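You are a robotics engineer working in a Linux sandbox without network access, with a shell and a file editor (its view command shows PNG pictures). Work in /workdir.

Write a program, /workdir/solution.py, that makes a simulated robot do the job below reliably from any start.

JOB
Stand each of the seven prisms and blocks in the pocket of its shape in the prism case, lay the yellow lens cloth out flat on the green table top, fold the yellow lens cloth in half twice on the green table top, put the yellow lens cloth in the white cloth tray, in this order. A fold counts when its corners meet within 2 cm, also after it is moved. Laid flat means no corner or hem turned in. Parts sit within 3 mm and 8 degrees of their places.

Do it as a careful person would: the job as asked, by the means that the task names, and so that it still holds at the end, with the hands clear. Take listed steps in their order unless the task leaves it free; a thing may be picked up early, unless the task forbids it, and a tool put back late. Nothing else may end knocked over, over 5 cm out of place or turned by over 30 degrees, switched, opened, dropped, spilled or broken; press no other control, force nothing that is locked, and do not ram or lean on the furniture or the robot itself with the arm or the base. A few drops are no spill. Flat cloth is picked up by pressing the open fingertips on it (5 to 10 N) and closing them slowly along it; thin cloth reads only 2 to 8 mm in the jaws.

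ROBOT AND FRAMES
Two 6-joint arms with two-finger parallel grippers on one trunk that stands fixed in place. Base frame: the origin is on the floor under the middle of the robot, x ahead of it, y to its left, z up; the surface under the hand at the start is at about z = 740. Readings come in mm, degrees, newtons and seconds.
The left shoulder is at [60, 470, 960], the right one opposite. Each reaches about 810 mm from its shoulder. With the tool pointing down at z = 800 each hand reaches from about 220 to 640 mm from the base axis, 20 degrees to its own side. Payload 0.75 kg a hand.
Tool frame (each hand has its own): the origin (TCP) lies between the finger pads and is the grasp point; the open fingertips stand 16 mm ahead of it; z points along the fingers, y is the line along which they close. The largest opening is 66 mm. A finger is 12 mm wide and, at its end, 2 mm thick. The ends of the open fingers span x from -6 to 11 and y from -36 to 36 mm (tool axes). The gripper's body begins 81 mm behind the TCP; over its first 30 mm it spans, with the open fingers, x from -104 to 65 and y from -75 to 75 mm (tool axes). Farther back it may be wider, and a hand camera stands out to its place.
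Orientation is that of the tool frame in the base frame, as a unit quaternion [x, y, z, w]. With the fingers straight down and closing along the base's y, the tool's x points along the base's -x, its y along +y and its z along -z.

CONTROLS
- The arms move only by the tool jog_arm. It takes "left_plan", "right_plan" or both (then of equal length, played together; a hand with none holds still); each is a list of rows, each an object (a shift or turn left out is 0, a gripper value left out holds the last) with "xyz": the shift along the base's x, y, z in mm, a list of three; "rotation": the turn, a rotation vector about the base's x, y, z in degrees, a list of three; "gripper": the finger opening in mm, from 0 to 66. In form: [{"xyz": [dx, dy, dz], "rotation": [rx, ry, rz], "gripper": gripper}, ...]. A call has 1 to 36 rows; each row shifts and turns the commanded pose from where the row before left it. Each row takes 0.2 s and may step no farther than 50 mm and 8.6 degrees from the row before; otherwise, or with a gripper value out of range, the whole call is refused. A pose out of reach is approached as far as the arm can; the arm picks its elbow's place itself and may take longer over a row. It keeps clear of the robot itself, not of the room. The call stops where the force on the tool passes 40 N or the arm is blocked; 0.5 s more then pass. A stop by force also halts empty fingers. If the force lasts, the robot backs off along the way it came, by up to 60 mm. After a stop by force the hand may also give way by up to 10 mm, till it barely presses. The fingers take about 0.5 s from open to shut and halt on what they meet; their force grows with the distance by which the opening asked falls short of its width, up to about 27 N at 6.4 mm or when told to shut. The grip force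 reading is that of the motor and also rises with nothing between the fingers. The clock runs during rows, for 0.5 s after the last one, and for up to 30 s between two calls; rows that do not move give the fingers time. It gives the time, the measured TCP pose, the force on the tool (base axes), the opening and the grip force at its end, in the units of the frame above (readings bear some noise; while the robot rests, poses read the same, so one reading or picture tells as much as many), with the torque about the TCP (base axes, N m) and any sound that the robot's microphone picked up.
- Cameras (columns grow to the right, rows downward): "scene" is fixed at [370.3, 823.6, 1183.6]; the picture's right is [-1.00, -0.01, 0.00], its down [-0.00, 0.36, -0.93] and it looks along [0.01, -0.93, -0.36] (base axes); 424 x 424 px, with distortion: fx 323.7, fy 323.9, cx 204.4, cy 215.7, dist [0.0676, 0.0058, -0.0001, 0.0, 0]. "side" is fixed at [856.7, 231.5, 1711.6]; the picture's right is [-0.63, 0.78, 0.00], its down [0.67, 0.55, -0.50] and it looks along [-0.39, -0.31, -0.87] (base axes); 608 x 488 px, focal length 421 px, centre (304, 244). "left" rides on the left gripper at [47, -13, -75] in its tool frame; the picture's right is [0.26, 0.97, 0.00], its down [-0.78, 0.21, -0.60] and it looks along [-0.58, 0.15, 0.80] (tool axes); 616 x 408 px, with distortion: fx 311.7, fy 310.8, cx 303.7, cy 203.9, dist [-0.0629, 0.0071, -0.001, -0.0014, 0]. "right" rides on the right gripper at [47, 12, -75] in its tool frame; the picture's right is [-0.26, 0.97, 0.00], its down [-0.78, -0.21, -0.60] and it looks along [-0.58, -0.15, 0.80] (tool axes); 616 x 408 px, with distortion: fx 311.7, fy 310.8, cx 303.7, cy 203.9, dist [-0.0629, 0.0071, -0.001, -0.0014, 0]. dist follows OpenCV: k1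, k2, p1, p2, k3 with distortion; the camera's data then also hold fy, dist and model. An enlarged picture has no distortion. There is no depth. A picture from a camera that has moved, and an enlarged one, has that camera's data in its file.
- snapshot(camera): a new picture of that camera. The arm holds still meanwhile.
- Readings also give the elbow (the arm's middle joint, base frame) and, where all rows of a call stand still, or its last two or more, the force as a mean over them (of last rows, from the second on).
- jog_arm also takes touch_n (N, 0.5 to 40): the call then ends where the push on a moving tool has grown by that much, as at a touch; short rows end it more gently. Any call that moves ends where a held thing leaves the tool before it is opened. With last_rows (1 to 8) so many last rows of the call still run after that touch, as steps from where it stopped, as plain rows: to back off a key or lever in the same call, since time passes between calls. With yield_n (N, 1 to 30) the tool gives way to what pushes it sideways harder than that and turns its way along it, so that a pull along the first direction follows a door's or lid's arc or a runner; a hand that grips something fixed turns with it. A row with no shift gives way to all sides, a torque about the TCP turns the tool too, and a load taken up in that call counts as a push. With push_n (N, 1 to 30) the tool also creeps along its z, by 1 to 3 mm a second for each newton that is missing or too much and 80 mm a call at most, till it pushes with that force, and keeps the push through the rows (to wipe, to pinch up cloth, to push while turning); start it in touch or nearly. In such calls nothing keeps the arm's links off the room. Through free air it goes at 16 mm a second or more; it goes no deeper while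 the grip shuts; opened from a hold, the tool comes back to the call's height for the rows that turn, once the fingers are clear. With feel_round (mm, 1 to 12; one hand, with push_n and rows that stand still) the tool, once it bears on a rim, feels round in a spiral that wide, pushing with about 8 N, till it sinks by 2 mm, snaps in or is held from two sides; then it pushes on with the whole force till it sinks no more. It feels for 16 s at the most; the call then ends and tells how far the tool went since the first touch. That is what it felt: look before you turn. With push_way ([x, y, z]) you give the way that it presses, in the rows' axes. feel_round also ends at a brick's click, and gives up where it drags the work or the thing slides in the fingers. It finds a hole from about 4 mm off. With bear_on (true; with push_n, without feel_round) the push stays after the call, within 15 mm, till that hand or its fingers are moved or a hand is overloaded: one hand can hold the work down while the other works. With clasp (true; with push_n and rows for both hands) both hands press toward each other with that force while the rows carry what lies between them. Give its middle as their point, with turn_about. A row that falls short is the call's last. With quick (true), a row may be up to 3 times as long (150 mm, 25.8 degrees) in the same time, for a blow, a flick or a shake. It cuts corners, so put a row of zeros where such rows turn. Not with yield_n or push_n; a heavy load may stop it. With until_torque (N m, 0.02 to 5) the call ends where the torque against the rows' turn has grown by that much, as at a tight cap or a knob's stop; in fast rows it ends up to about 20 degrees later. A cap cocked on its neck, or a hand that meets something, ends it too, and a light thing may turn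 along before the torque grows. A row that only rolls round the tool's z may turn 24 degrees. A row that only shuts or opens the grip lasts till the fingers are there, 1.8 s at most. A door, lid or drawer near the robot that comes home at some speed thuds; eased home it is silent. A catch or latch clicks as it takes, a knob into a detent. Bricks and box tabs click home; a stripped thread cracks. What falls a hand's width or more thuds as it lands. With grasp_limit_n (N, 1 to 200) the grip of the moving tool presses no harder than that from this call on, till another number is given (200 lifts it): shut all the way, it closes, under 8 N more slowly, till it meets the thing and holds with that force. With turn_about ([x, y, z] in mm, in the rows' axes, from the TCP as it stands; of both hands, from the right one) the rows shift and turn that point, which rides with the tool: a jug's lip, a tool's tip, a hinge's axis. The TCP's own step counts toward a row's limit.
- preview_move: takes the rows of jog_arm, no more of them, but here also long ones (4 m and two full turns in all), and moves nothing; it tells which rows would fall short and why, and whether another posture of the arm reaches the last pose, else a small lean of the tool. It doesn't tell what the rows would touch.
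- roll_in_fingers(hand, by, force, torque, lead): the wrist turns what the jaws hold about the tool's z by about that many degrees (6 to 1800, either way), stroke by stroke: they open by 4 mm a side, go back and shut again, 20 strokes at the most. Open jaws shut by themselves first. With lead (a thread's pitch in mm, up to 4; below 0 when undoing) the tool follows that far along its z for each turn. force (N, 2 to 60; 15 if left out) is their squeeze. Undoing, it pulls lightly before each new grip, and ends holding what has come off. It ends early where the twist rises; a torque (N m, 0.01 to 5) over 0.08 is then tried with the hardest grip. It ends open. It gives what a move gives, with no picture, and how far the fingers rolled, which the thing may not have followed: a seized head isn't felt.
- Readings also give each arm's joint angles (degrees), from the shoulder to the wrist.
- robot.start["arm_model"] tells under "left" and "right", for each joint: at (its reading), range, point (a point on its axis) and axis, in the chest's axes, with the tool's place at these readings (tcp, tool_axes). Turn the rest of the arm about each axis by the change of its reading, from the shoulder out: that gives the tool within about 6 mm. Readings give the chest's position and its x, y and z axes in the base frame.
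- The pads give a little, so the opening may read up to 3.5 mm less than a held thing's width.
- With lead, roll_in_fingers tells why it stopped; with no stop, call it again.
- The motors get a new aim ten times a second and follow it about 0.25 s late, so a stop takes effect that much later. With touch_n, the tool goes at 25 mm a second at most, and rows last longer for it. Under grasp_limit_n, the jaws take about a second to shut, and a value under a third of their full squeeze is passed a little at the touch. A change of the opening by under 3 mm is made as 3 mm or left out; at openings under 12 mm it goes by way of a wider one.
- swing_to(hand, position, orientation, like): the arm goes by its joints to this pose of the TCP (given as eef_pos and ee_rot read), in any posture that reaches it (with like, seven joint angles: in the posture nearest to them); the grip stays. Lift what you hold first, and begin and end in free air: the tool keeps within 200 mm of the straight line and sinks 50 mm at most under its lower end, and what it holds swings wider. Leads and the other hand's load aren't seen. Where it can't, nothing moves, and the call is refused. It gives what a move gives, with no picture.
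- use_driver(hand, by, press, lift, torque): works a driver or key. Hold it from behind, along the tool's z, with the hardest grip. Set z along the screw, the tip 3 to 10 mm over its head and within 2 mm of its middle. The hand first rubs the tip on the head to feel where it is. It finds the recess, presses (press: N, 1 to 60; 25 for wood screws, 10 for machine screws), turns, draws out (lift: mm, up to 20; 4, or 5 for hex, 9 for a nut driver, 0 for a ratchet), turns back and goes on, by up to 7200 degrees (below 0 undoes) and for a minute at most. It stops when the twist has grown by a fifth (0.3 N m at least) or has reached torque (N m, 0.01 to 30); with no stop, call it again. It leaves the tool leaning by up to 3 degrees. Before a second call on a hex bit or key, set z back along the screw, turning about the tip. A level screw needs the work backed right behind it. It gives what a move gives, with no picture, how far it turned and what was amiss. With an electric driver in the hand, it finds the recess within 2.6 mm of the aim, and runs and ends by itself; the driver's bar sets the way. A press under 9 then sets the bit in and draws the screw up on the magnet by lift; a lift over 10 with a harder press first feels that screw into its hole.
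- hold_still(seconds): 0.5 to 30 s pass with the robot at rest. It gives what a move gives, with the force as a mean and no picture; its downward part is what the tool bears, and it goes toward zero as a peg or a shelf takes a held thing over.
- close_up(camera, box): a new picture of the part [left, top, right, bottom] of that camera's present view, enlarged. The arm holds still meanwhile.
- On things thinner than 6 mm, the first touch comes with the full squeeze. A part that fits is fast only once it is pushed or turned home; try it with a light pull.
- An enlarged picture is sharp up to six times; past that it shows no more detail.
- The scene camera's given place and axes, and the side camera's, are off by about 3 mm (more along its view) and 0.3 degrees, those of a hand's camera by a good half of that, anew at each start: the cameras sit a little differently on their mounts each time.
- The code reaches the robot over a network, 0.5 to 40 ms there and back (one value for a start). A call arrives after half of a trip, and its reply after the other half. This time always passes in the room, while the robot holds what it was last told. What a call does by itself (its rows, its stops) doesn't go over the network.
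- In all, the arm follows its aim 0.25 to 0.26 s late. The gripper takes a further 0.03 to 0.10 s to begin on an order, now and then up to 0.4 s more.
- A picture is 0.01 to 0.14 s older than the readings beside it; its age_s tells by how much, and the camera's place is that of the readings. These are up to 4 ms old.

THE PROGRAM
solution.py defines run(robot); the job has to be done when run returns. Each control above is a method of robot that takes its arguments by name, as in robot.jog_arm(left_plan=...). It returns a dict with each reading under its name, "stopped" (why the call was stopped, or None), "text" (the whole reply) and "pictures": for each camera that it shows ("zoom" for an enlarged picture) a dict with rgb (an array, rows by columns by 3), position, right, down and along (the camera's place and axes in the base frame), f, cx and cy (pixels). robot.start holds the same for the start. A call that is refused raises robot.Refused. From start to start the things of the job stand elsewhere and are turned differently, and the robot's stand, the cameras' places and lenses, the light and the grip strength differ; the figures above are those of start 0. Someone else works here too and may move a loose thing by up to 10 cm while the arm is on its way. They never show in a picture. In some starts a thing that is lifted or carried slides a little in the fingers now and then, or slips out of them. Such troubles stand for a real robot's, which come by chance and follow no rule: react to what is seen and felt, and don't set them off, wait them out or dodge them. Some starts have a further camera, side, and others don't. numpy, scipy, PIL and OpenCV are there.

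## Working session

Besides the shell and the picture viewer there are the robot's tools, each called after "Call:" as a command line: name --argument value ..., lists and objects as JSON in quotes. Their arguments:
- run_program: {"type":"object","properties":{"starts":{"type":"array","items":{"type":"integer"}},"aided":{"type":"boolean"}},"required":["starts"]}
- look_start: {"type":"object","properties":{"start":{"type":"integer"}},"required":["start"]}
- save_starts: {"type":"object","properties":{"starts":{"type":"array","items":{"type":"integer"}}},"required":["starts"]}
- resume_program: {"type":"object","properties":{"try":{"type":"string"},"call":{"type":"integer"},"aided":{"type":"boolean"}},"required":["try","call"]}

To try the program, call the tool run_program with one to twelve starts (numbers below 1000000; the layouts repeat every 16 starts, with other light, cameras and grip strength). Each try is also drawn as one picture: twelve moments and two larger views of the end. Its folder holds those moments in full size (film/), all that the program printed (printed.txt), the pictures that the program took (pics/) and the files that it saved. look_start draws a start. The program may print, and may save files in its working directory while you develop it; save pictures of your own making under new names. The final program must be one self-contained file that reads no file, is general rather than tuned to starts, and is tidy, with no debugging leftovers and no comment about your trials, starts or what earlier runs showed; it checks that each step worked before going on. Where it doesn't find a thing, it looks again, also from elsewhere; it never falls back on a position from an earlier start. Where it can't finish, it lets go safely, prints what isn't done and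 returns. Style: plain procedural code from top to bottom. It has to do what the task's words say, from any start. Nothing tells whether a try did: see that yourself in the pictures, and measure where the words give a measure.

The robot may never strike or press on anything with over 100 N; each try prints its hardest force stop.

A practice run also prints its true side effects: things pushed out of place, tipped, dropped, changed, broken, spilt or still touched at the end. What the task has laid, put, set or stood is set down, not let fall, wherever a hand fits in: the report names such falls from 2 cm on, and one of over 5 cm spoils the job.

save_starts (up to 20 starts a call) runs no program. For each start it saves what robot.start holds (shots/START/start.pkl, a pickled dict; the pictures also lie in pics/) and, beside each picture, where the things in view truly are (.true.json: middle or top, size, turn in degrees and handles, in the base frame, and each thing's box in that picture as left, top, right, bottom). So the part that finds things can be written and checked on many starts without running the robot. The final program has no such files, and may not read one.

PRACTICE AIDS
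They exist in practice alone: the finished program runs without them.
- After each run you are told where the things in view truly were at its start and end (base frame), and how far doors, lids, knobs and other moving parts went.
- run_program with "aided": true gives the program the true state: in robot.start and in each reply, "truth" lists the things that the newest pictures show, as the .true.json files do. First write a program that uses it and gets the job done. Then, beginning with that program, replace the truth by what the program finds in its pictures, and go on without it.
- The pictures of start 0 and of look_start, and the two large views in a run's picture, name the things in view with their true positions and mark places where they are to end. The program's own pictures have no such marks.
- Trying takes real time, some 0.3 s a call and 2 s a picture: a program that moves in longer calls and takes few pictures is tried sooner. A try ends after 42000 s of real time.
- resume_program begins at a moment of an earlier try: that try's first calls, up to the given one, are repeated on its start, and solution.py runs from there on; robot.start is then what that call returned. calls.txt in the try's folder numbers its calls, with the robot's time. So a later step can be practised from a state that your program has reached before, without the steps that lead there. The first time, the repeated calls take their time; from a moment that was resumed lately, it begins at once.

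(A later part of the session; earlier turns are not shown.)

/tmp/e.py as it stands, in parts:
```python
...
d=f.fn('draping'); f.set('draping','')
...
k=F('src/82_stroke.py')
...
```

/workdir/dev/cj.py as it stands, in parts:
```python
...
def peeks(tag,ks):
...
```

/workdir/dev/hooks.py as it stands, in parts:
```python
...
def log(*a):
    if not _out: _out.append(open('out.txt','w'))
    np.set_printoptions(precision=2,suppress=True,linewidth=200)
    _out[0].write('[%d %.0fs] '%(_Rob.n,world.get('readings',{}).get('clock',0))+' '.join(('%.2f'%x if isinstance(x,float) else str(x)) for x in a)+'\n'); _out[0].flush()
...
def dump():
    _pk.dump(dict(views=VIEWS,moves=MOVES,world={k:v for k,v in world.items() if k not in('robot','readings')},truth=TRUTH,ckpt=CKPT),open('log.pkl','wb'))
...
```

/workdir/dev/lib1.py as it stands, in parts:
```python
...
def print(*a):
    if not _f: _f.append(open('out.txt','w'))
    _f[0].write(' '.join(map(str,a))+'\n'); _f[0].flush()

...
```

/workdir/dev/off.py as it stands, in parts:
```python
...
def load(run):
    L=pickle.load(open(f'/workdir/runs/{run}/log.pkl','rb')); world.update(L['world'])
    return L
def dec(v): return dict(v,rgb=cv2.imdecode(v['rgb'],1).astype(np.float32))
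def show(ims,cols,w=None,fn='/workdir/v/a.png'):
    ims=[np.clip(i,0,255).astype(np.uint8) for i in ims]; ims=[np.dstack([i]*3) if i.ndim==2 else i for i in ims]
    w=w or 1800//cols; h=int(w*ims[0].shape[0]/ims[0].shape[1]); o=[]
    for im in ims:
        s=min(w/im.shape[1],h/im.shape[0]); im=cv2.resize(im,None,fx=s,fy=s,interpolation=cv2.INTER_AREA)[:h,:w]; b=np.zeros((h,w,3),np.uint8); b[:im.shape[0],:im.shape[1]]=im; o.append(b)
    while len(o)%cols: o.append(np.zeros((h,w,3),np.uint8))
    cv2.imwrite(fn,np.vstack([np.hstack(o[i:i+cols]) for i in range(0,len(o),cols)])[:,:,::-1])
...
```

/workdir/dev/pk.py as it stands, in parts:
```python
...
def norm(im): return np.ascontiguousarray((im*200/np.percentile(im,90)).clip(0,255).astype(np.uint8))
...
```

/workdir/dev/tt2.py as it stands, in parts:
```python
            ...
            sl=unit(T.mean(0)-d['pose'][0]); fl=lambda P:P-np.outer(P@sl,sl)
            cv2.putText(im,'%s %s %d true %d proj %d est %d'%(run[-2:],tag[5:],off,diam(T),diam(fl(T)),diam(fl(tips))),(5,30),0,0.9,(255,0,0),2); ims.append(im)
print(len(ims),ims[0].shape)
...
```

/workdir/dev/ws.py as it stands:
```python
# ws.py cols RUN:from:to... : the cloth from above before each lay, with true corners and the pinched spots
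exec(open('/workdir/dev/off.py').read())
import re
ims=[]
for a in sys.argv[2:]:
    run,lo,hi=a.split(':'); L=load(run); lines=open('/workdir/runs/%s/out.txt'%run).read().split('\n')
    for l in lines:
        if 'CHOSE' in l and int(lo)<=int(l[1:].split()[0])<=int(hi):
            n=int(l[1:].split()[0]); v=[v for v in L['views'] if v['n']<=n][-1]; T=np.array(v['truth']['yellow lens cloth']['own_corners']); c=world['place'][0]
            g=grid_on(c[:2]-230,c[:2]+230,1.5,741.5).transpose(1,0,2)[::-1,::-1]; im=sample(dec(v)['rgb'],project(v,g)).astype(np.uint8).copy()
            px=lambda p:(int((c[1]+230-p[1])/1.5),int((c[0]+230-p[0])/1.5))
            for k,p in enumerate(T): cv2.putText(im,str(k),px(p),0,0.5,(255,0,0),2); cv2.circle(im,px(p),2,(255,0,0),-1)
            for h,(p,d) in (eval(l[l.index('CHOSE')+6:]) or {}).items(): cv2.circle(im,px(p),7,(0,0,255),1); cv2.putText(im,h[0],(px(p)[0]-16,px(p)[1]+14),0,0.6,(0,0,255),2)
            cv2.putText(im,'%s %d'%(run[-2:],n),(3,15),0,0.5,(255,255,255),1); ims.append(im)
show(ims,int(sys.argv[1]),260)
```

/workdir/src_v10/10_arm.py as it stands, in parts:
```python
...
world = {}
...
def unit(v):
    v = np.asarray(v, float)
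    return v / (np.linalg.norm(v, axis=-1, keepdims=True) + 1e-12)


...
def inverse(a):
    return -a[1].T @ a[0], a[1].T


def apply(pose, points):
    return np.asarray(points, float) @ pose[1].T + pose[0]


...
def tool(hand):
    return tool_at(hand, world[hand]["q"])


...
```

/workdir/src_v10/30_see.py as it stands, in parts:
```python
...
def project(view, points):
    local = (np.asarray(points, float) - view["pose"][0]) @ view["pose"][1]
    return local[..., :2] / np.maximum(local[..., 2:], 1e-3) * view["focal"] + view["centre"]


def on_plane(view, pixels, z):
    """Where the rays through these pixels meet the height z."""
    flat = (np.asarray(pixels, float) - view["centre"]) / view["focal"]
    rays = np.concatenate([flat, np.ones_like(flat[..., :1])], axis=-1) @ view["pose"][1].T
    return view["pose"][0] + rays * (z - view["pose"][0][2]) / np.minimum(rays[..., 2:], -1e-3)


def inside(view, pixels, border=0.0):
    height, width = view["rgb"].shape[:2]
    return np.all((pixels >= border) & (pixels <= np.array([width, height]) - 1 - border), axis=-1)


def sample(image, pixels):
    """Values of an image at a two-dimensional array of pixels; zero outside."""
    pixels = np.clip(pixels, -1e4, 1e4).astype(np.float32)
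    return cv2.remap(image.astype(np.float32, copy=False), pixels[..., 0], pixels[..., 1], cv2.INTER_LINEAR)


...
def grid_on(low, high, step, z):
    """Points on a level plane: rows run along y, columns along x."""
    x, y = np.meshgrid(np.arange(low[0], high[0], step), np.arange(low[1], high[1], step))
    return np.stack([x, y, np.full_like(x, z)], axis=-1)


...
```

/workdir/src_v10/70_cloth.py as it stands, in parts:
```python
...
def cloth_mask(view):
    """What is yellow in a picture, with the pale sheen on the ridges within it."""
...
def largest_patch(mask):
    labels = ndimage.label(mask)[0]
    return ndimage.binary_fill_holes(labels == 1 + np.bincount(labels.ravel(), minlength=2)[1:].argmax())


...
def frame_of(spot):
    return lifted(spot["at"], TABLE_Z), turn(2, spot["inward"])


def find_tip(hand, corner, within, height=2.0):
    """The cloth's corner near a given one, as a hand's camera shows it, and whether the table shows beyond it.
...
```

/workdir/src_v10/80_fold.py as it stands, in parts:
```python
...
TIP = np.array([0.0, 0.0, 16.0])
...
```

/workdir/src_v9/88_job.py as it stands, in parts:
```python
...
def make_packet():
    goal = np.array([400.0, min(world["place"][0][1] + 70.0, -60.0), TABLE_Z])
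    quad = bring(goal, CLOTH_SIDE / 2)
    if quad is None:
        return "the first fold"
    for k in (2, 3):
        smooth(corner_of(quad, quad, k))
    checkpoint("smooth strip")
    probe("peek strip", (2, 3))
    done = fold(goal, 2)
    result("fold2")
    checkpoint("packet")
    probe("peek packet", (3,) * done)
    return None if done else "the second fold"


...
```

```bash
cd /workdir && python3 dev/ws.py 7 112_start92:150:300 112_start93:400:520 112_start79:130:200; grep -E "^\[(17[5-9]|18[0-9]|19[0-5]) " runs/112_start92/out.txt | cut -c1-200; grep place runs/112_start9[23]/out.txt | cut -c1-200
```

```text
[177 319s]  inspect {'l': ([310.0, 115.0], [310.0, 115.0], 19, 15, 5), 'r': ([348.0, -169.0], [346.0, -169.0], -3, 0, 7)}
[182 327s] PINCH l 1 9 off -30 lean 15 ang 99 r 434 k0 d8 z3 open 1.50 touch [27. -7.] pin [31. -6.]
[182 327s] PINCH r 1 9 off 30 lean 0 ang 92 r 414 k1 d8 z2 open 1.50 touch [23.  8.] pin [23.  7.]
[182 327s] pinch () -> True open 1.5 1.5
[189 337s]   near 187.00
[190 344s] lay_down () -> True open 1.5 1.5
[195 352s] SEE area 0.79 [246. 277. 254. 282.] 7.96 ([[554, 123, 768], [550, -147, 747], [305, -131, 741], [319, 152, 741]], 0.86, 768.0)
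[195 352s] STATE 0.86 t28  | d19 z28 s-4 b-14 | d 6 z 1 s 5 b 8 | d 8 z 1 s 7 b 8 | d18 z 7 s 0 b 0 [248 291 256 278] [444   2] -4
[195 352s] CHECKPOINT w6 195
[195 352s] CHOSE {'left': ([327.0, 152.0], 30), 'right': ([314.0, -125.0], 7)}
runs/112_start92/out.txt:[42 65s] place [420.   0. 740.] 0.00 tray [ 366. -242.  743.] 6.00
runs/112_start93/out.txt:[42 68s] place [420.   0. 740.] 0.00 tray [ 368. -214.  743.] 6.00
runs/112_start93/out.txt:    log('OUT',fold_and_stow(17.)); put_down(world['place'])
```

View /workdir/v/a.png

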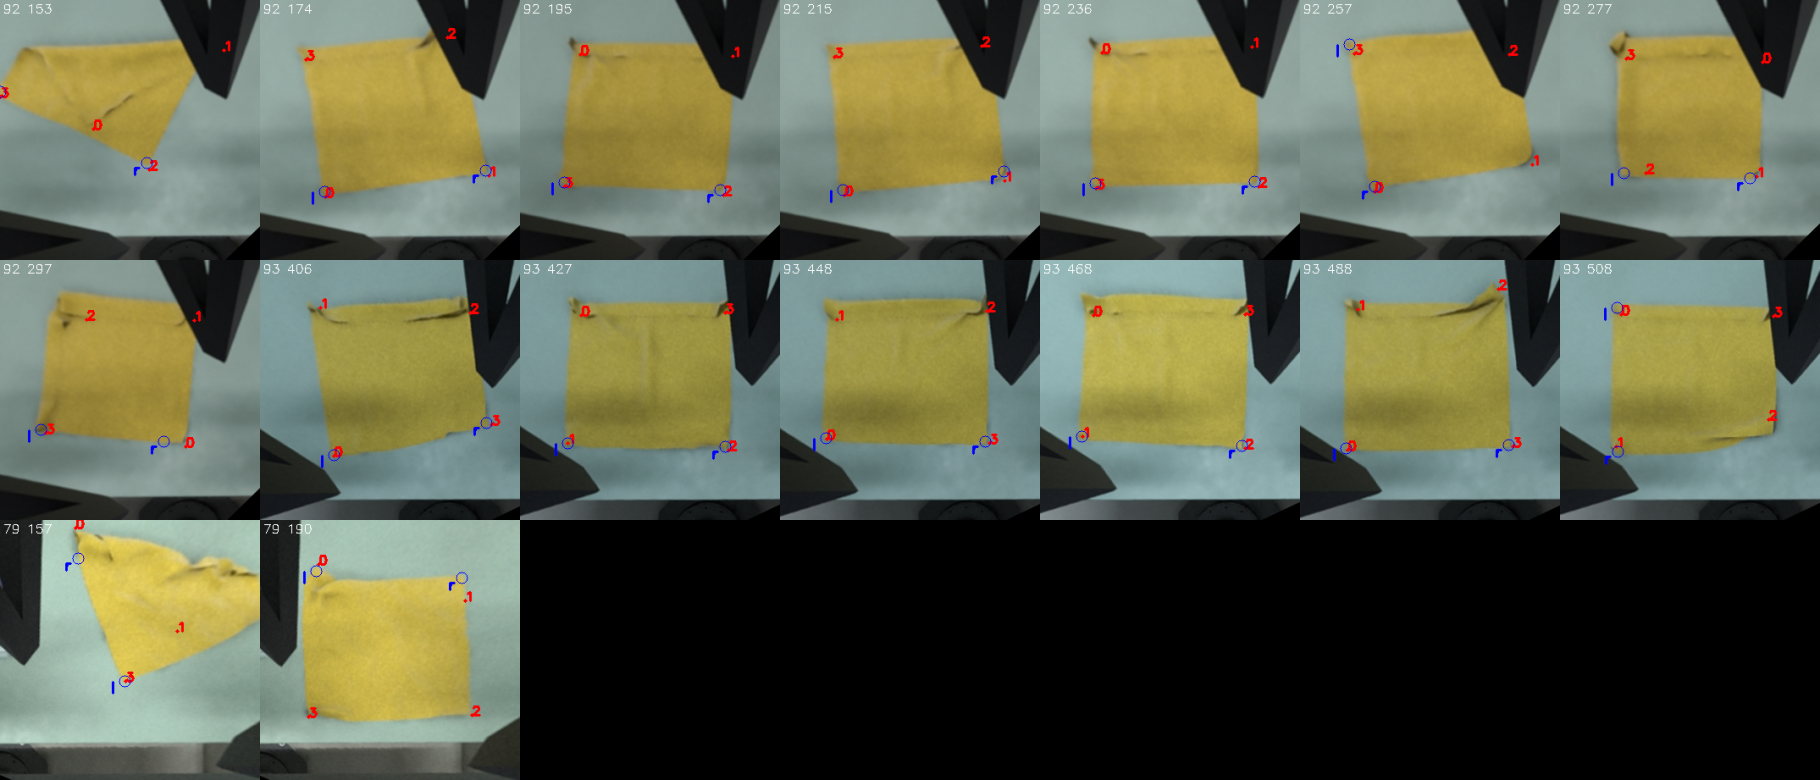

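```bash
cd /workdir && cat > dev/f3.py <<'E'
# aim accuracy
exec(open('/workdir/dev/off.py').read())
import re
rows=[]
for r in sorted(sum((glob.glob('/workdir/runs/%s*'%p) for p in sys.argv[1:]),[])):
    run=r.split('/')[-1]; L=load(run); V=L['views']
    for l in open(r+'/out.txt'):
        m=re.match(r'\[(\d+) .*aim (\w+) \[(.*)\] (\w+)',l)
        if not m: continue
        i=[k for k,v in enumerate(V) if v['n']==int(m[1])][0]; v=V[i]; hand=m[2]; C=lambda v:np.array(v['truth']['yellow lens cloth']['own_corners'])
        b=[w for w in V[:i] if w.get('result')=='brought'][-1]; B=C(b); T=C(v); ply=1 if b['truth']['yellow lens cloth']['lies_open']>0.8 else 2
        if ply==2 and hand=='left': continue
        far=B[:,0]>B[:,0].mean(); side=((B[:,1]>B[:,1].mean())==(hand=='left'))|(ply==2)
        t=T[far&side].mean(0); b0=B[far&side].mean(0); d=dec(v); look=lambda h:d
        seen=find_tip(hand,{'at':b0[:2],'inward':225. if hand=='left' else 135.},40.,3.*ply-1)
        world[hand]['q']=v['q']; held=apply(inverse(tool(hand)),T[~far&side].mean(0))-TIP
        nxt=C([w for w in V[i+1:] if w['n']>v['n']+2][0])
        row=np.r_[ply,hand=='right',seen['at']-t[:2],t[2]-741,t[:2]-b0[:2],held,(nxt[far&side].mean(0)-t)[:2],d['pose'][0]-t]
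        rows.append(row); print(run[-2:],'%d %d err %+3d%+3d z%2d | moved %+3d%+3d | held in tool %+3d%+3d%+3d | later moved %+3d%+3d | cam %d %d %d'%tuple(row.round()))
R=np.array(rows)
for k in((1,0),(1,1),(2,1)):
    s=R[(R[:,0]==k[0])&(R[:,1]==k[1])]; print(k,s.mean(0)[2:].round(1),s.std(0)[2:].round(1))
E
python3 dev/f3.py 109 112 | sort -s -k2,3 | cut -c1-200
```

```text
(1, 0) [  3.1   0.7   2.2  -2.2   0.3   1.2  -0.7  -4.9   7.    3.  -78.5  60.1 116.5] [ 4.4  5.5  3.6  6.2  3.2  5.1  3.1  9.  11.3  5.3  8.3 10.   8.4]
32 1 0 err  -2 +8 z 0 | moved  -2 +1 | held in tool  +7 -2 +5 | later moved  +7 +7 | cam -85 77 97
33 1 0 err  +7 -6 z 0 | moved  -1 +0 | held in tool  +8 -6 +2 | later moved  -4 +3 | cam -73 45 125
34 1 0 err  +5 +5 z 0 | moved  +3 -3 | held in tool  -1 -5-15 | later moved +24 +8 | cam -82 73 113
35 1 0 err  +3 +2 z 8 | moved  -3 +0 | held in tool  -1 +2 +4 | later moved  +6 +9 | cam -83 69 104
36 1 0 err  +0 +0 z 3 | moved  -3 +3 | held in tool  -4 +3 -8 | later moved  +5 -1 | cam -79 62 115
37 1 0 err  -4 -1 z 2 | moved  -2 +2 | held in tool  +0 +7-18 | later moved  +0 +1 | cam -89 50 123
38 1 0 err  +2 -3 z13 | moved -14 +3 | held in tool  +0 +4-17 | later moved  +8 -8 | cam -68 59 112
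39 1 0 err  +2 +1 z 0 | moved  +0 -1 | held in tool  +1 -4 -9 | later moved  +6 -1 | cam -81 68 112
40 1 0 err  +7+16 z 0 | moved  +6 -6 | held in tool  +8 -2 -2 | later moved  +5 +3 | cam -84 83 125
41 1 0 err  +2 +1 z 3 | moved  -6 +0 | held in tool  -3 +0 +6 | later moved  +3 +2 | cam -68 64 115
41 1 0 err  +0 +2 z 0 | moved  -1 +0 | held in tool  +2 +0 -8 | later moved  -1 +7 | cam -84 58 127
78 1 0 err  +4 -2 z 0 | moved  +7 +3 | held in tool  +5 +0 +0 | later moved +49 +8 | cam -84 57 116
79 1 0 err  +3 +0 z 4 | moved  -2 -5 | held in tool  -2 -5+11 | later moved +16 +6 | cam -78 70 103
80 1 0 err  -1+12 z 0 | moved  -3 +0 | held in tool  -9 -2 -7 | later moved +13+19 | cam -80 74 107
81 1 0 err  +4 -8 z 0 | moved  +3 -5 | held in tool  +7 -3-22 | later moved  -3 -5 | cam -80 47 125
81 1 0 err  +5 -6 z 0 | moved  +5 -1 | held in tool +11 -3 +0 | later moved  +1 +1 | cam -85 46 127
82 1 0 err +18 +2 z 0 | moved  -7 +0 | held in tool  -4 -5-12 | later moved  -6 -1 | cam -57 62 117
83 1 0 err  +2 -1 z 0 | moved  -8 +3 | held in tool  -1 +2-13 | later moved  +8 -2 | cam -78 49 124
83 1 0 err  -2 +8 z 7 | moved  -9 +5 | held in tool  -4 +2 -7 | later moved  -8 +9 | cam -71 55 122
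84 1 0 err  +2 -3 z 0 | moved  -9 +4 | held in tool  +5 +3-18 | later moved  +3 +3 | cam -75 54 118
90 1 0 err  +8 -4 z 9 | moved  +1 -1 | held in tool  +5 -3 +5 | later moved +18 +1 | cam -80 52 115
91 1 0 err  +0 +0 z 0 | moved  +9 -2 | held in tool  +2 +0-10 | later moved +15 +1 | cam -90 51 127
93 1 0 err  +0 +5 z 0 | moved  +2 -3 | held in tool  -7 -1 +5 | later moved  +5 +1 | cam -88 63 126
94 1 0 err +10 -4 z 6 | moved -18 +7 | held in tool  -2 +0 +4 | later moved  +5 +5 | cam -60 57 105
94 1 0 err  +3 -3 z 0 | moved  -4 +4 | held in tool  +8 +0 +2 | later moved  +0 +0 | cam -82 57 112
32 1 1 err  +3 +8 z 0 | moved  +3 +1 | held in tool  +8 +0 +0 | later moved  +3 +2 | cam -78 -54 107
33 1 1 err  -1 -7 z 0 | moved  +2 -1 | held in tool  -6 +1-12 | later moved +11 +1 | cam -77 -71 116
34 1 1 err  +5 +0 z 5 | moved  -8 -2 | held in tool  +0 +3 +2 | later moved +25 +6 | cam -60 -52 125
35 1 1 err  +0 +3 z 0 | moved  -4 -1 | held in tool  +2 -3 -1 | later moved  -1 +1 | cam -75 -47 131
36 1 1 err  -2 -7 z 9 | moved  +4 +2 | held in tool  -5 -4 +3 | later moved  +5 -3 | cam -82 -62 116
37 1 1 err -11 -6 z 0 | moved  -1 +3 | held in tool  -3 -7-19 | later moved  +2 +0 | cam -88 -61 126
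38 1 1 err  -2 -3 z 7 | moved  +9 +3 | held in tool  +1 -2 -1 | later moved +25 -6 | cam -88 -55 119
39 1 1 err  +8 +2 z 5 | moved  -2 +0 | held in tool  +1 +7 +2 | later moved  +3 +0 | cam -71 -45 122
40 1 1 err  +0 -3 z 7 | moved -10 -4 | held in tool  -4 +0-18 | later moved  +2 -2 | cam -72 -56 120
41 1 1 err  +1 +5 z 0 | moved  -4 +1 | held in tool  +4 +0-17 | later moved  +3 -2 | cam -74 -53 128
41 1 1 err  +2 +2 z 2 | moved  -2 +0 | held in tool  -2 +0 +1 | later moved  +0 +6 | cam -78 -42 133
78 1 1 err  +4 +0 z 6 | moved  -6 +2 | held in tool  +2 +0 +2 | later moved +17+10 | cam -66 -59 123
79 1 1 err  +2 +7 z 6 | moved -10 -6 | held in tool  +5 -3 +3 | later moved  -4 +6 | cam -65 -54 103
80 1 1 err  +0 +3 z 0 | moved  +0 +2 | held in tool  +3 +0 +2 | later moved +13+10 | cam -69 -43 129
81 1 1 err  +6 -3 z 0 | moved  -8 -5 | held in tool  +1 +1 +4 | later moved  +8 -3 | cam -66 -48 129
81 1 1 err  +1 -8 z 0 | moved  -8 +3 | held in tool  -1 +2 +0 | later moved  +0 -6 | cam -75 -62 127
82 1 1 err  +2 -2 z 5 | moved  +7 +3 | held in tool  +2 +2 +3 | later moved +22 +5 | cam -73 -53 124
83 1 1 err  -7-11 z10 | moved  +0 +4 | held in tool  -1 -2 -8 | later moved  +7 -6 | cam -79 -62 118
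83 1 1 err  -4 -6 z 4 | moved  +2 +5 | held in tool  -2 -1 -2 | later moved +17 +2 | cam -81 -59 123
84 1 1 err  -6 -8 z10 | moved  +2 +8 | held in tool  +0 -3 -8 | later moved  +2 -2 | cam -83 -70 118
90 1 1 err  -5-12 z 0 | moved  -1 -1 | held in tool -15 -3 -8 | later moved  -4 +2 | cam -86 -59 124
91 1 1 err  -2 -1 z 1 | moved -11 -1 | held in tool  -3 -3 +4 | later moved  -1 +2 | cam -60 -45 128
93 1 1 err  -1 +0 z 6 | moved  -3 -6 | held in tool  +8+13 +2 | later moved  +2 +0 | cam -73 -54 106
94 1 1 err  -1 +2 z 0 | moved  -1 +4 | held in tool  -1 +0 +2 | later moved  +1 +1 | cam -67 -54 128
94 1 1 err  -3 -3 z 0 | moved  -3 +2 | held in tool  +1 +1 -4 | later moved  +6 +0 | cam -80 -55 122
(1, 1) [ -0.5  -1.9   3.3  -2.1   0.6  -0.1  -0.1  -2.7   6.6   1.  -74.6 -55.  121.7] [4.3 5.2 3.5 5.2 3.4 4.6 3.8 7.  8.4 4.3 7.8 7.4 7.5]
(2, 1) [  0.1  -7.3   2.4   1.9   1.    0.1   2.6  -4.9   8.3   6.7 -78.5 -57.6 118. ] [ 5.9  5.7  1.8  6.6  3.1  6.2 10.5  9.6  5.4  7.5  9.4 14.8 14.9]
32 2 1 err  +1 +2 z 2 | moved  -4 +0 | held in tool  +7 -2 -3 | later moved +10 +4 | cam -79 -38 125
33 2 1 err  +4 -7 z 3 | moved  -2 -1 | held in tool  -6 +3 +4 | later moved  +8 +0 | cam -78 -51 128
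34 2 1 err  +5 -3 z 1 | moved  +0 +0 | held in tool  +2 +2-12 | later moved  -4 -4 | cam -76 -45 130
35 2 1 err  -6 -9 z 2 | moved  +5 -2 | held in tool  -9 -3 +1 | later moved  +3 +4 | cam -89 -42 121
36 2 1 err  -4 -7 z 3 | moved  +2 +2 | held in tool  -7 -4 -7 | later moved  +0 +1 | cam -83 -77 92
37 2 1 err -14-16 z 2 | moved  +9 +4 | held in tool  -3 -7 +1 | later moved  +6 +3 | cam -97 -85 92
38 2 1 err  -3 -9 z 0 | moved  +8 +5 | held in tool  -3 -3-14 | later moved  +6 +4 | cam -85 -82 95
39 2 1 err  +3 -5 z 0 | moved  +2 +2 | held in tool  +3 +5-15 | later moved  +6 -4 | cam -77 -50 129
40 2 1 err +14 -8 z 0 | moved  +0 +0 | held in tool  -6 +2 -5 | later moved +19+13 | cam -64 -55 133
41 2 1 err  +4 -1 z 6 | moved  -2 +0 | held in tool  +9 +1 -3 | later moved  +2 +5 | cam -78 -71 93
78 2 1 err  +6 -4 z 4 | moved  -5 -2 | held in tool  -1 +0-10 | later moved +14+14 | cam -66 -49 127
79 2 1 err  -3-10 z 4 | moved  -1 -4 | held in tool  +6+45+19 | later moved  +5 -2 | cam -71 -53 124
80 2 1 err  -1 +6 z 0 | moved  -8 -4 | held in tool  +3 -2 -3 | later moved  +7+10 | cam -71 -35 123
81 2 1 err  +4 -6 z 0 | moved  -3 +1 | held in tool  +8 +5 -9 | later moved  +7 +3 | cam -75 -47 128
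81 2 1 err  +2 -6 z 2 | moved  -3 +0 | held in tool  +1 +1 +0 | later moved  +8 +8 | cam -76 -50 127
82 2 1 err +11 -5 z 0 | moved  -3 +4 | held in tool  +1 +2-10 | later moved +13 -2 | cam -59 -60 128
83 2 1 err  -5 -8 z 3 | moved +10 +4 | held in tool  +5 -2-21 | later moved  +5 +1 | cam -86 -55 126
83 2 1 err  -5 -8 z 1 | moved  +6 +2 | held in tool  -4 -2 -3 | later moved +16+25 | cam -86 -68 96
84 2 1 err  -7-12 z 1 | moved +10 +6 | held in tool  -5 -3-11 | later moved  +9+13 | cam -90 -65 129
90 2 1 err  -6-15 z 4 | moved  -4 +1 | held in tool -13 -4 -2 | later moved +19+14 | cam -78 -57 125
91 2 1 err  +0 -6 z 4 | moved  -3 -3 | held in tool  -5 -3-10 | later moved +13+14 | cam -67 -47 124
93 2 1 err  +3 -1 z 4 | moved  -2 +0 | held in tool  +3 +6-13 | later moved  +6 +8 | cam -71 -47 126
94 2 1 err  +0-19 z 6 | moved +16 +8 | held in tool  +3 +0-12 | later moved  +8+20 | cam -91 -93 88
94 2 1 err  -3-18 z 4 | moved +16 +4 | held in tool +13+24+21 | later moved +10 +8 | cam -89 -59 125
```

```bash
cd /workdir && cat > dev/tv.py <<'E'
# tv.py cols w tags NNN... : packet from above (rectified) at RES tags
exec(open('/workdir/dev/off.py').read())
ims=[]
for r in sorted(sum((glob.glob('/workdir/runs/%s*'%p) for p in sys.argv[4:]),[])):
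    run=r.split('/')[-1]; L=load(run)
    for v in L['views']:
        if v.get('result') in sys.argv[3].split(','):
            t=v['truth']['yellow lens cloth']; T=np.array(t['own_corners']); c=np.array(t['corners'])[:,:2].mean(0)
            g=grid_on(c-135,c+135,1.,746).transpose(1,0,2)[::-1,::-1]; im=sample(dec(v)['rgb'],project(v,g)).astype(np.uint8).copy()
            for p in T: cv2.circle(im,(int(c[1]+135-p[1]),int(c[0]+135-p[0])),1,(255,0,0),-1)
            cv2.putText(im,'%s %s %d'%(run.split('t')[-1],v['result'][0],pdist(T).max()),(3,15),0,0.5,(255,0,0),1); ims.append(im)
show(ims,int(sys.argv[1]),int(sys.argv[2]))
E
python3 dev/tv.py 7 270 fold2,stowed 112
```

```text
(no output)
```

View /workdir/v/a.png

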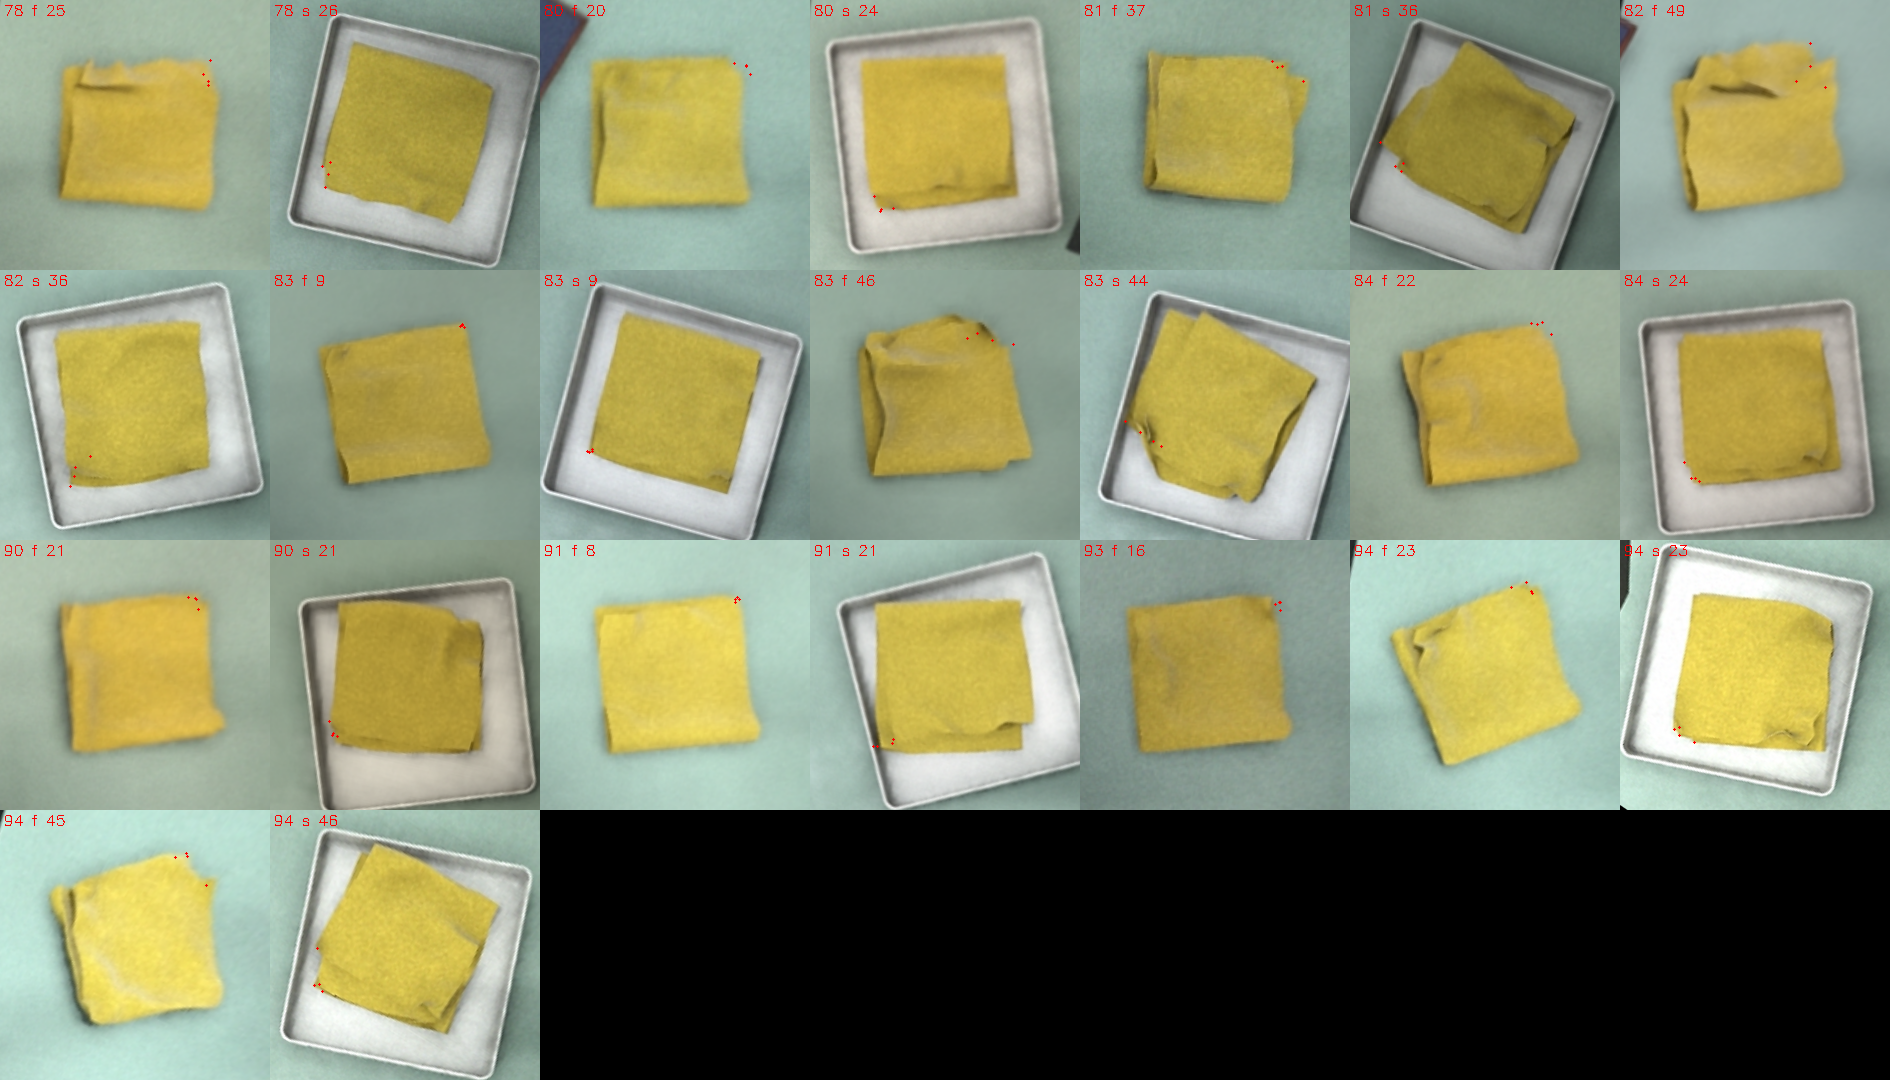

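```bash
cd /workdir && for r in runs/109_* runs/107_start{33,40,46}; do echo -n "${r: -2} "; grep -E "RES (fold2|tow|stowed)" $r/out.txt | awk '{printf "%s:%s ", substr($4,1,1), $6} END {print ""}'; done; grep -h "PINCH l 2" runs/112*/out.txt | cut -c1-140 | head -8; ls dev/e8*.py; sed -n 1,60p src/20_move.py
```

```text
32 f:13 t:13 t:14 t:13 t:14 t:14 s:13 
33 f:23 t:25 t:24 t:23 t:26 t:27 s:27 
34 f:17 t:17 t:15 t:14 t:13 t:14 s:13 
35 f:29 t:34 t:33 t:28 t:27 t:28 s:28 
36 f:11 t:11 t:13 t:16 t:20 t:19 s:19 
37 f:17 t:17 t:17 t:15 t:19 t:17 s:18 
38 f:36 
39 f:17 t:17 t:19 t:17 t:17 t:17 s:17 
40 f:29 t:29 t:29 t:28 t:15 t:14 s:15 
41 f:19 t:26 t:26 t:27 t:28 t:28 s:28 
46 
47 
33 f:16 t:17 t:17 t:20 t:21 t:22 s:22 
40 f:20 t:23 t:23 t:22 t:24 t:24 s:24 
46 f:20 t:27 t:27 t:28 t:27 t:28 s:27 
[288 553s] PINCH l 2 13 off 0 lean 40 ang 90 r 542 k3 d134 z5 open 2.30 touch [35. -5.] pin [36. -8.]
[385 736s] PINCH l 2 13 off -15 lean 15 ang 90 r 557 k1 d123 z3 open 2.00 touch [33. -8.] pin [ 32. -10.]
[411 796s] PINCH l 2 14 off 0 lean 30 ang 90 r 568 k1 d118 z2 open 2.00 touch [38. -3.] pin [38. -9.]
[435 855s] PINCH l 2 17 off -15 lean 15 ang 90 r 573 k1 d108 z4 open 2.30 touch [41. -9.] pin [ 46. -13.]
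[460 920s] PINCH l 2 13 off 0 lean 30 ang 90 r 578 k1 d118 z5 open 2.30 touch [35. -5.] pin [41. -9.]
[285 541s] PINCH l 2 13 off 0 lean 40 ang 90 r 562 k3 d133 z2 open 2.30 touch [35. -5.] pin [ 36. -10.]
[311 606s] PINCH l 2 14 off 0 lean 40 ang 90 r 565 k3 d137 z0 open 2.30 touch [38. -5.] pin [ 36. -10.]
[268 537s] PINCH l 2 13 off 0 lean 40 ang 90 r 542 k1 d120 z0 open 2.00 touch [35. -4.] pin [32. -6.]
dev/e8.py
dev/e80.py
dev/e81.py
dev/e82.py
dev/e83.py
dev/e84.py
dev/e85.py


# ---------------------------------------------------------------- moving the arms

# A joint rests short of its command: its weight sags it, and friction holds it anywhere in a band.
# An arm's "slack" tells where in that band each joint is, from -1 to 1.
SAG = np.array([0.0, 0.17, 0.125, 0.5, 0.6, 0.0])
BAND = np.array([0.15, 0.50, 0.48, 0.12, 0.20, 0.15])
BAND_PER_LOAD = np.array([0.0, 0.09, 0.0, 0.0, 0.0, 0.0])


def friction_band(hand, q):
    return BAND + BAND_PER_LOAD * np.abs(gravity_load(hand, q))


def command_for(hand, q, slack):
    return q - SAG * gravity_load(hand, q) + slack * friction_band(hand, q)


def take_readings(reply, commands=None):
    """Note a reply; `commands` holds the last joint command of each hand that was moved."""
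    world["readings"] = reply
    for hand in HANDS:
        arm = world[hand]
        q = read_joints(hand, reply)
        if commands and hand in commands:
            command = q if reply["stopped"] else commands[hand]
            slack = (command - command_for(hand, q, 0.0)) / friction_band(hand, q)
            arm["slack"] = np.clip(slack, -1.0, 1.0)
        arm["q"] = q
    return reply


def rows_along(hand, path):
    """The rows that lead the joints through `path`, and the last joint command."""
    arm = world[hand]
    q, slack = arm["q"], arm["slack"]
    command = command_for(hand, q, slack)
    pose, rows = chain(hand, command)[0], []
    for target in path:
        moving = np.abs(target - q) > 0.03
        slack, q = np.where(moving, np.sign(target - q), slack), np.where(moving, target, q)
        command = command_for(hand, target, slack)
        ahead = chain(hand, command)[0]
        rows.append({"xyz": ahead[0] - pose[0], "rotation": to_rotvec(ahead[1] @ pose[1].T)})
        pose = ahead
    return rows, command


def within_row_limits(rows):
    """Carry what exceeds a row's limits over to the next row."""
    shift, twist, result = np.zeros(3), np.eye(3), []
    for row in rows:
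        shift, twist = shift + row["xyz"], to_matrix(row["rotation"]) @ twist
        step = shift * min(1.0, 49.0 / (np.linalg.norm(shift) + 1e-9))
        rotvec = to_rotvec(twist)
        rotvec *= min(1.0, 8.5 / (np.linalg.norm(rotvec) + 1e-9))
        shift, twist = shift - step, twist @ to_matrix(-rotvec)
        result.append(dict(row, xyz=step.tolist(), rotation=rotvec.tolist()))
    return result
```

```bash
cd /workdir && cat > /tmp/o.py <<'E'
import sys,io,contextlib; sys.argv=['x','109','112']
with contextlib.redirect_stdout(io.StringIO()): exec(open('/workdir/dev/lay.py').read())
from scipy.spatial.distance import pdist
from scipy.optimize import minimize
S=np.array([np.r_[[[0,0,0]],r.reshape(3,3)] for r in rows['stowed']]); F=np.array([np.r_[[[0,0,0]],r.reshape(3,3)] for r in rows['fold2']])
def dm(p,S=S):
    a,b,c,d,e=p; sh=np.array([[0,0,0],[a,b,0],[d-a,e+c,0],[d,e,0]]); return np.array([pdist(s+sh).max() for s in S])
f=lambda p: np.mean(1/(1+np.exp(-(np.r_[dm(p),dm(p,F)]-20)/5)))
print(np.sort(dm(np.zeros(5))).round()); r=minimize(f,np.zeros(5),method='Powell'); print(r.x.round(1),np.sort(dm(r.x)).round())
adj=lambda s,k:max(np.linalg.norm((s[i]-s[(i+1)%4])[:k]) for i in range(4))
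print('adj3',np.sort([adj(s,3) for s in S]).round()); print('adj2',np.sort([adj(s,2) for s in S]).round()); print('mean',np.sort([np.linalg.norm(s-s.mean(0),axis=1).max() for s in S]).round())
E
python3 /tmp/o.py; python3 - <<'E'
import json
for t in json.load(open('/workdir/shots/0/pics/000_side.true.json'))['things']:
    if 'cloth' in t['name']: print(t)
E
tail -c 1500 runs/112_start83/printed.txt; ls runs/112_start83
```

```text
[10. 13. 13. 15. 17. 18. 19. 21. 22. 24. 24. 24. 26. 27. 28. 28. 36. 36.
 44.]
[ 4.9 -0.7  2.8  5.7 -1.4] [10. 11. 12. 14. 16. 17. 18. 18. 19. 19. 22. 23. 25. 27. 29. 32. 37. 38.
 42.]
adj3 [10. 13. 13. 15. 17. 17. 19. 21. 22. 23. 24. 24. 24. 26. 28. 28. 33. 34.
 44.]
adj2 [ 5.  9. 10. 10. 14. 16. 17. 18. 21. 21. 22. 23. 24. 24. 25. 26. 28. 31.
 44.]
mean [ 5.  7.  8. 10. 10. 10. 11. 12. 13. 14. 15. 15. 16. 17. 17. 17. 21. 24.
 24.]
{'name': 'yellow lens cloth', 'centre': [595.0, -417.0, 765.0], 'corners': [[601.0, -554.0, 741.0], [651.0, -344.0, 792.0], [612.0, -315.0, 752.0], [536.0, -534.0, 741.0]], 'top_z': 808.0, 'own_corners': [[605.0, -319.0, 741.0], [604.0, -424.0, 740.0], [601.0, -554.0, 741.0], [546.0, -415.0, 761.0]], 'lies_open': 0.2, 'box': [145, 187, 202, 253]}
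{'name': 'white cloth tray inside', 'top': [376.0, -453.0, 743.0], 'size': [200.0, 200.0], 'yaw': -86.0}
{'name': 'white cloth tray', 'centre': [376.0, -453.0, 752.0], 'size': [210.0, 210.0, 25.0], 'yaw': -86.0, 'tilt': 0, 'foot_top_z': [740.0, 765.0], 'box': [175, 128, 275, 208]}
calls.txt
film
film.png
log.pkl
out.txt
pics
printed.txt
solution.py
```

```bash
cd /workdir && cat > dev/pv.py <<'E'
# collect all peek views into one pickle
import glob,pickle,sys,numpy as np
out=[]
for r in sorted(sum((glob.glob('/workdir/runs/%s*'%p) for p in sys.argv[1:]),[])):
    try: L=pickle.load(open(r+'/log.pkl','rb'))
    except Exception: continue
    for v in L['views']:
        if v.get('peek'):
            T=np.array(v['truth']['yellow lens cloth']['own_corners']); out.append(dict(v,truth=None,T=T[np.linalg.norm(T[:,:2]-v['peek'][4]['at'],axis=1)<90],run=r.split('/')[-1]))
pickle.dump(out,open('/workdir/dev/peeks.pkl','wb'))
from collections import Counter
print(Counter((v['run'][:3],v['peek'][0],v['peek'][2],v['peek'][3]) for v in out))
E
python3 dev/pv.py 10[0-9] 112; cat > /tmp/v.py <<'E'
exec(open('/workdir/dev/off.py').read())
P=pickle.load(open('/workdir/dev/peeks.pkl','rb')); ims=[]
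for v in P:
    tag,k,off,tilt,c,quad=v['peek']
    if tilt<10 and tag!='peek strip' and v['run'][:3] in('109','107'):
        d=dec(v); f=frame_of(dict(c,inward=c['inward']-45)); g=apply(f,grid_on((-20,-20),(50,50),0.2,4.)); im=sample(d['rgb'],project(d,g)).clip(0,255).astype(np.uint8).copy()
        for p in apply(inverse(f),on_plane(d,project(d,v['T']),744.)): cv2.circle(im,(int((p[0]+20)*5),int((p[1]+20)*5)),3,(255,0,0),1)
        cv2.putText(im,'%s %s %d/%d'%(v['run'][-2:],tag[5:],pdist(v['T']).max(),pdist(v['T'][:,:2]).max()),(5,20),0,0.6,(255,0,0),2); ims.append(im)
show(ims,6,320)
E
python3 /tmp/v.py
```

```text
Counter({('109', 'peek strip', 0, 8): 20, ('109', 'peek strip', -45, 55): 20, ('109', 'peek strip', 45, 55): 15, ('109', 'peek strip', 0, 52): 13, ('109', 'peek packet', 0, 8): 9, ('109', 'peek packet', -45, 55): 9, ('109', 'peek tray', 0, 8): 9, ('109', 'peek tray', -45, 55): 9, ('109', 'peek tray', 0, 52): 9, ('109', 'peek tray', 45, 55): 9, ('112', 'peek tray', 0, 52): 9, ('112', 'peek tray', 24, 52): 9, ('112', 'peek packet', 0, 52): 5, ('112', 'peek packet', 24, 52): 5, ('109', 'peek packet', 0, 52): 2, ('109', 'peek packet', 45, 55): 1})
```

View /workdir/v/a.png

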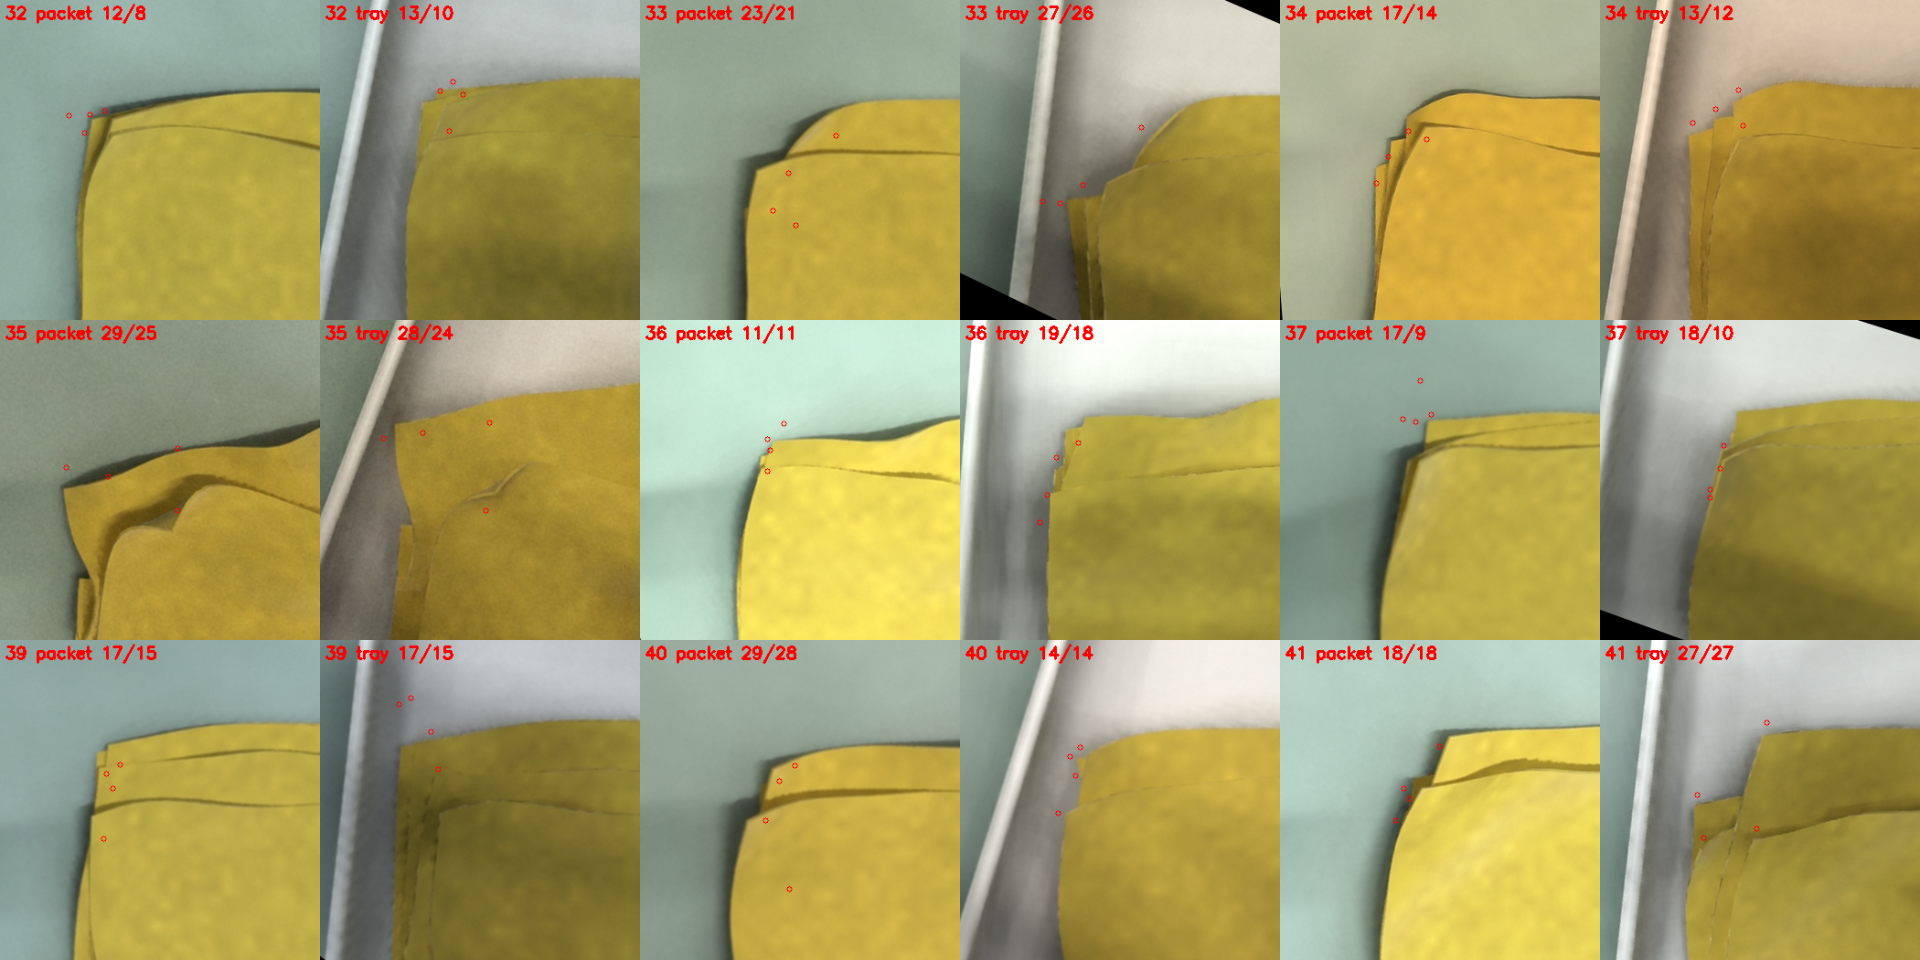

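```bash
cd /workdir && cat > dev/tips2.py <<'E'
def innermost_line(strength):
    """The row in each column of a line of strong cells that runs right across a picture, as far down as one does."""
    gain = strength * np.linspace(1.0, 4.0, len(strength))[:, None]
    totals = [gain[:, 0]]
    for column in gain.T[1:]:
        totals.append(column + ndimage.grey_dilation(totals[-1], structure=BEND))
    rows = [totals.pop().argmax()]
    for total in totals[::-1]:
        near = np.clip(rows[-1] + np.arange(-4, 5), 0, len(total) - 1)
        rows.append(near[(total[near] + BEND).argmax()])
    return np.array(rows[::-1])
BEND=-0.03*np.arange(-4,5)**2
def layer_tips(view, corner):
    grid = apply(frame_of(corner), grid_on((-25, -40), (70, 40), 0.25, 4.0)).transpose(1,0,2)
    pixels = project(view, grid)
    cloth = largest_patch(sample(cloth_mask(view), pixels) > 0.5)
    shade = np.where(cloth, np.log(sample(view["rgb"][..., 0], pixels) + 30.0), 3.8)
    step = ndimage.gaussian_filter(shade, (1.6, 1.6), order=(1, 0)).clip(0)
    step = np.minimum(ndimage.white_tophat(step, (17, 1)) / STEP, 1.0)
    line = innermost_line(step)
    top = ndimage.uniform_filter1d(line.astype(float), 5).argmin()
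    rim = max(cv2.findContours(cloth.astype(np.uint8), cv2.RETR_EXTERNAL, cv2.CHAIN_APPROX_NONE)[0], key=len)[::-1,0]
    rim = ndimage.gaussian_filter1d(rim.astype(float),1.5,axis=0,mode='wrap')
    ahead, behind = np.roll(rim, -7, axis=0) - rim, np.roll(rim, 7, axis=0) - rim
    angle = np.degrees(np.arctan2(behind[:, 1], behind[:, 0]) - np.arctan2(ahead[:, 1], ahead[:, 0])) % 360
    free = ndimage.binary_erosion(inside(view,pixels),iterations=10); x,y=rim.round().astype(int).T
    sharp = (angle == ndimage.minimum_filter1d(angle, 15, mode="wrap")) & (angle < 135) & free[y,x] | (np.arange(len(y))==y.argmin())
    cells = np.r_[[[line[top],top]],np.c_[y,x][sharp]]
    return grid[tuple(cells.T)], sample(view['rgb'],pixels), step, line, cells
STEP=0.014
E
cat > dev/tt3.py <<'E'
# tt3.py cols w 'filter'
exec(open('/workdir/dev/off.py').read()); exec(open('/workdir/dev/tips2.py').read())
ims=[]; dm=lambda P:pdist(P).max(initial=0)
for v in pickle.load(open('/workdir/dev/peeks.pkl','rb')):
    tag,k,off,tilt,c,quad=v['peek']; tag=tag[5:]; run=v['run']; n=int(run.split('t')[-1]); T=v['T']
    if not eval(sys.argv[3]): continue
    d=dec(v); tips,rgb,step,line,cells=layer_tips(d,c); im=np.ascontiguousarray(rgb.clip(0,255).astype(np.uint8))
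    sl=unit(T.mean(0)-d['pose'][0]); fl=lambda P:np.cross(P,sl)
    for x,y in enumerate(line):
        if x%3==0: im[y,x]=(0,255,255)
    for y,x in cells: cv2.circle(im,(int(x),int(y)),5,(0,0,255),1)
    for p in apply(inverse(frame_of(c)),on_plane(d,project(d,T),744.)): cv2.circle(im,(int((p[1]+40)*4),int((p[0]+25)*4)),2,(255,0,0),-1)
    cv2.putText(im,'%d %s %d T%d/%d p%d E%d'%(n,tag[:2],off,dm(T),dm(T[:,:2]),dm(fl(T)),dm(fl(tips))),(5,20),0,0.6,(255,0,0),2); ims.append(im[:300])
show(ims,int(sys.argv[1]),int(sys.argv[2]))
E
python3 dev/tt3.py 8 245 'tag!="strip" and tilt==52'
```

```text
(no output)
```

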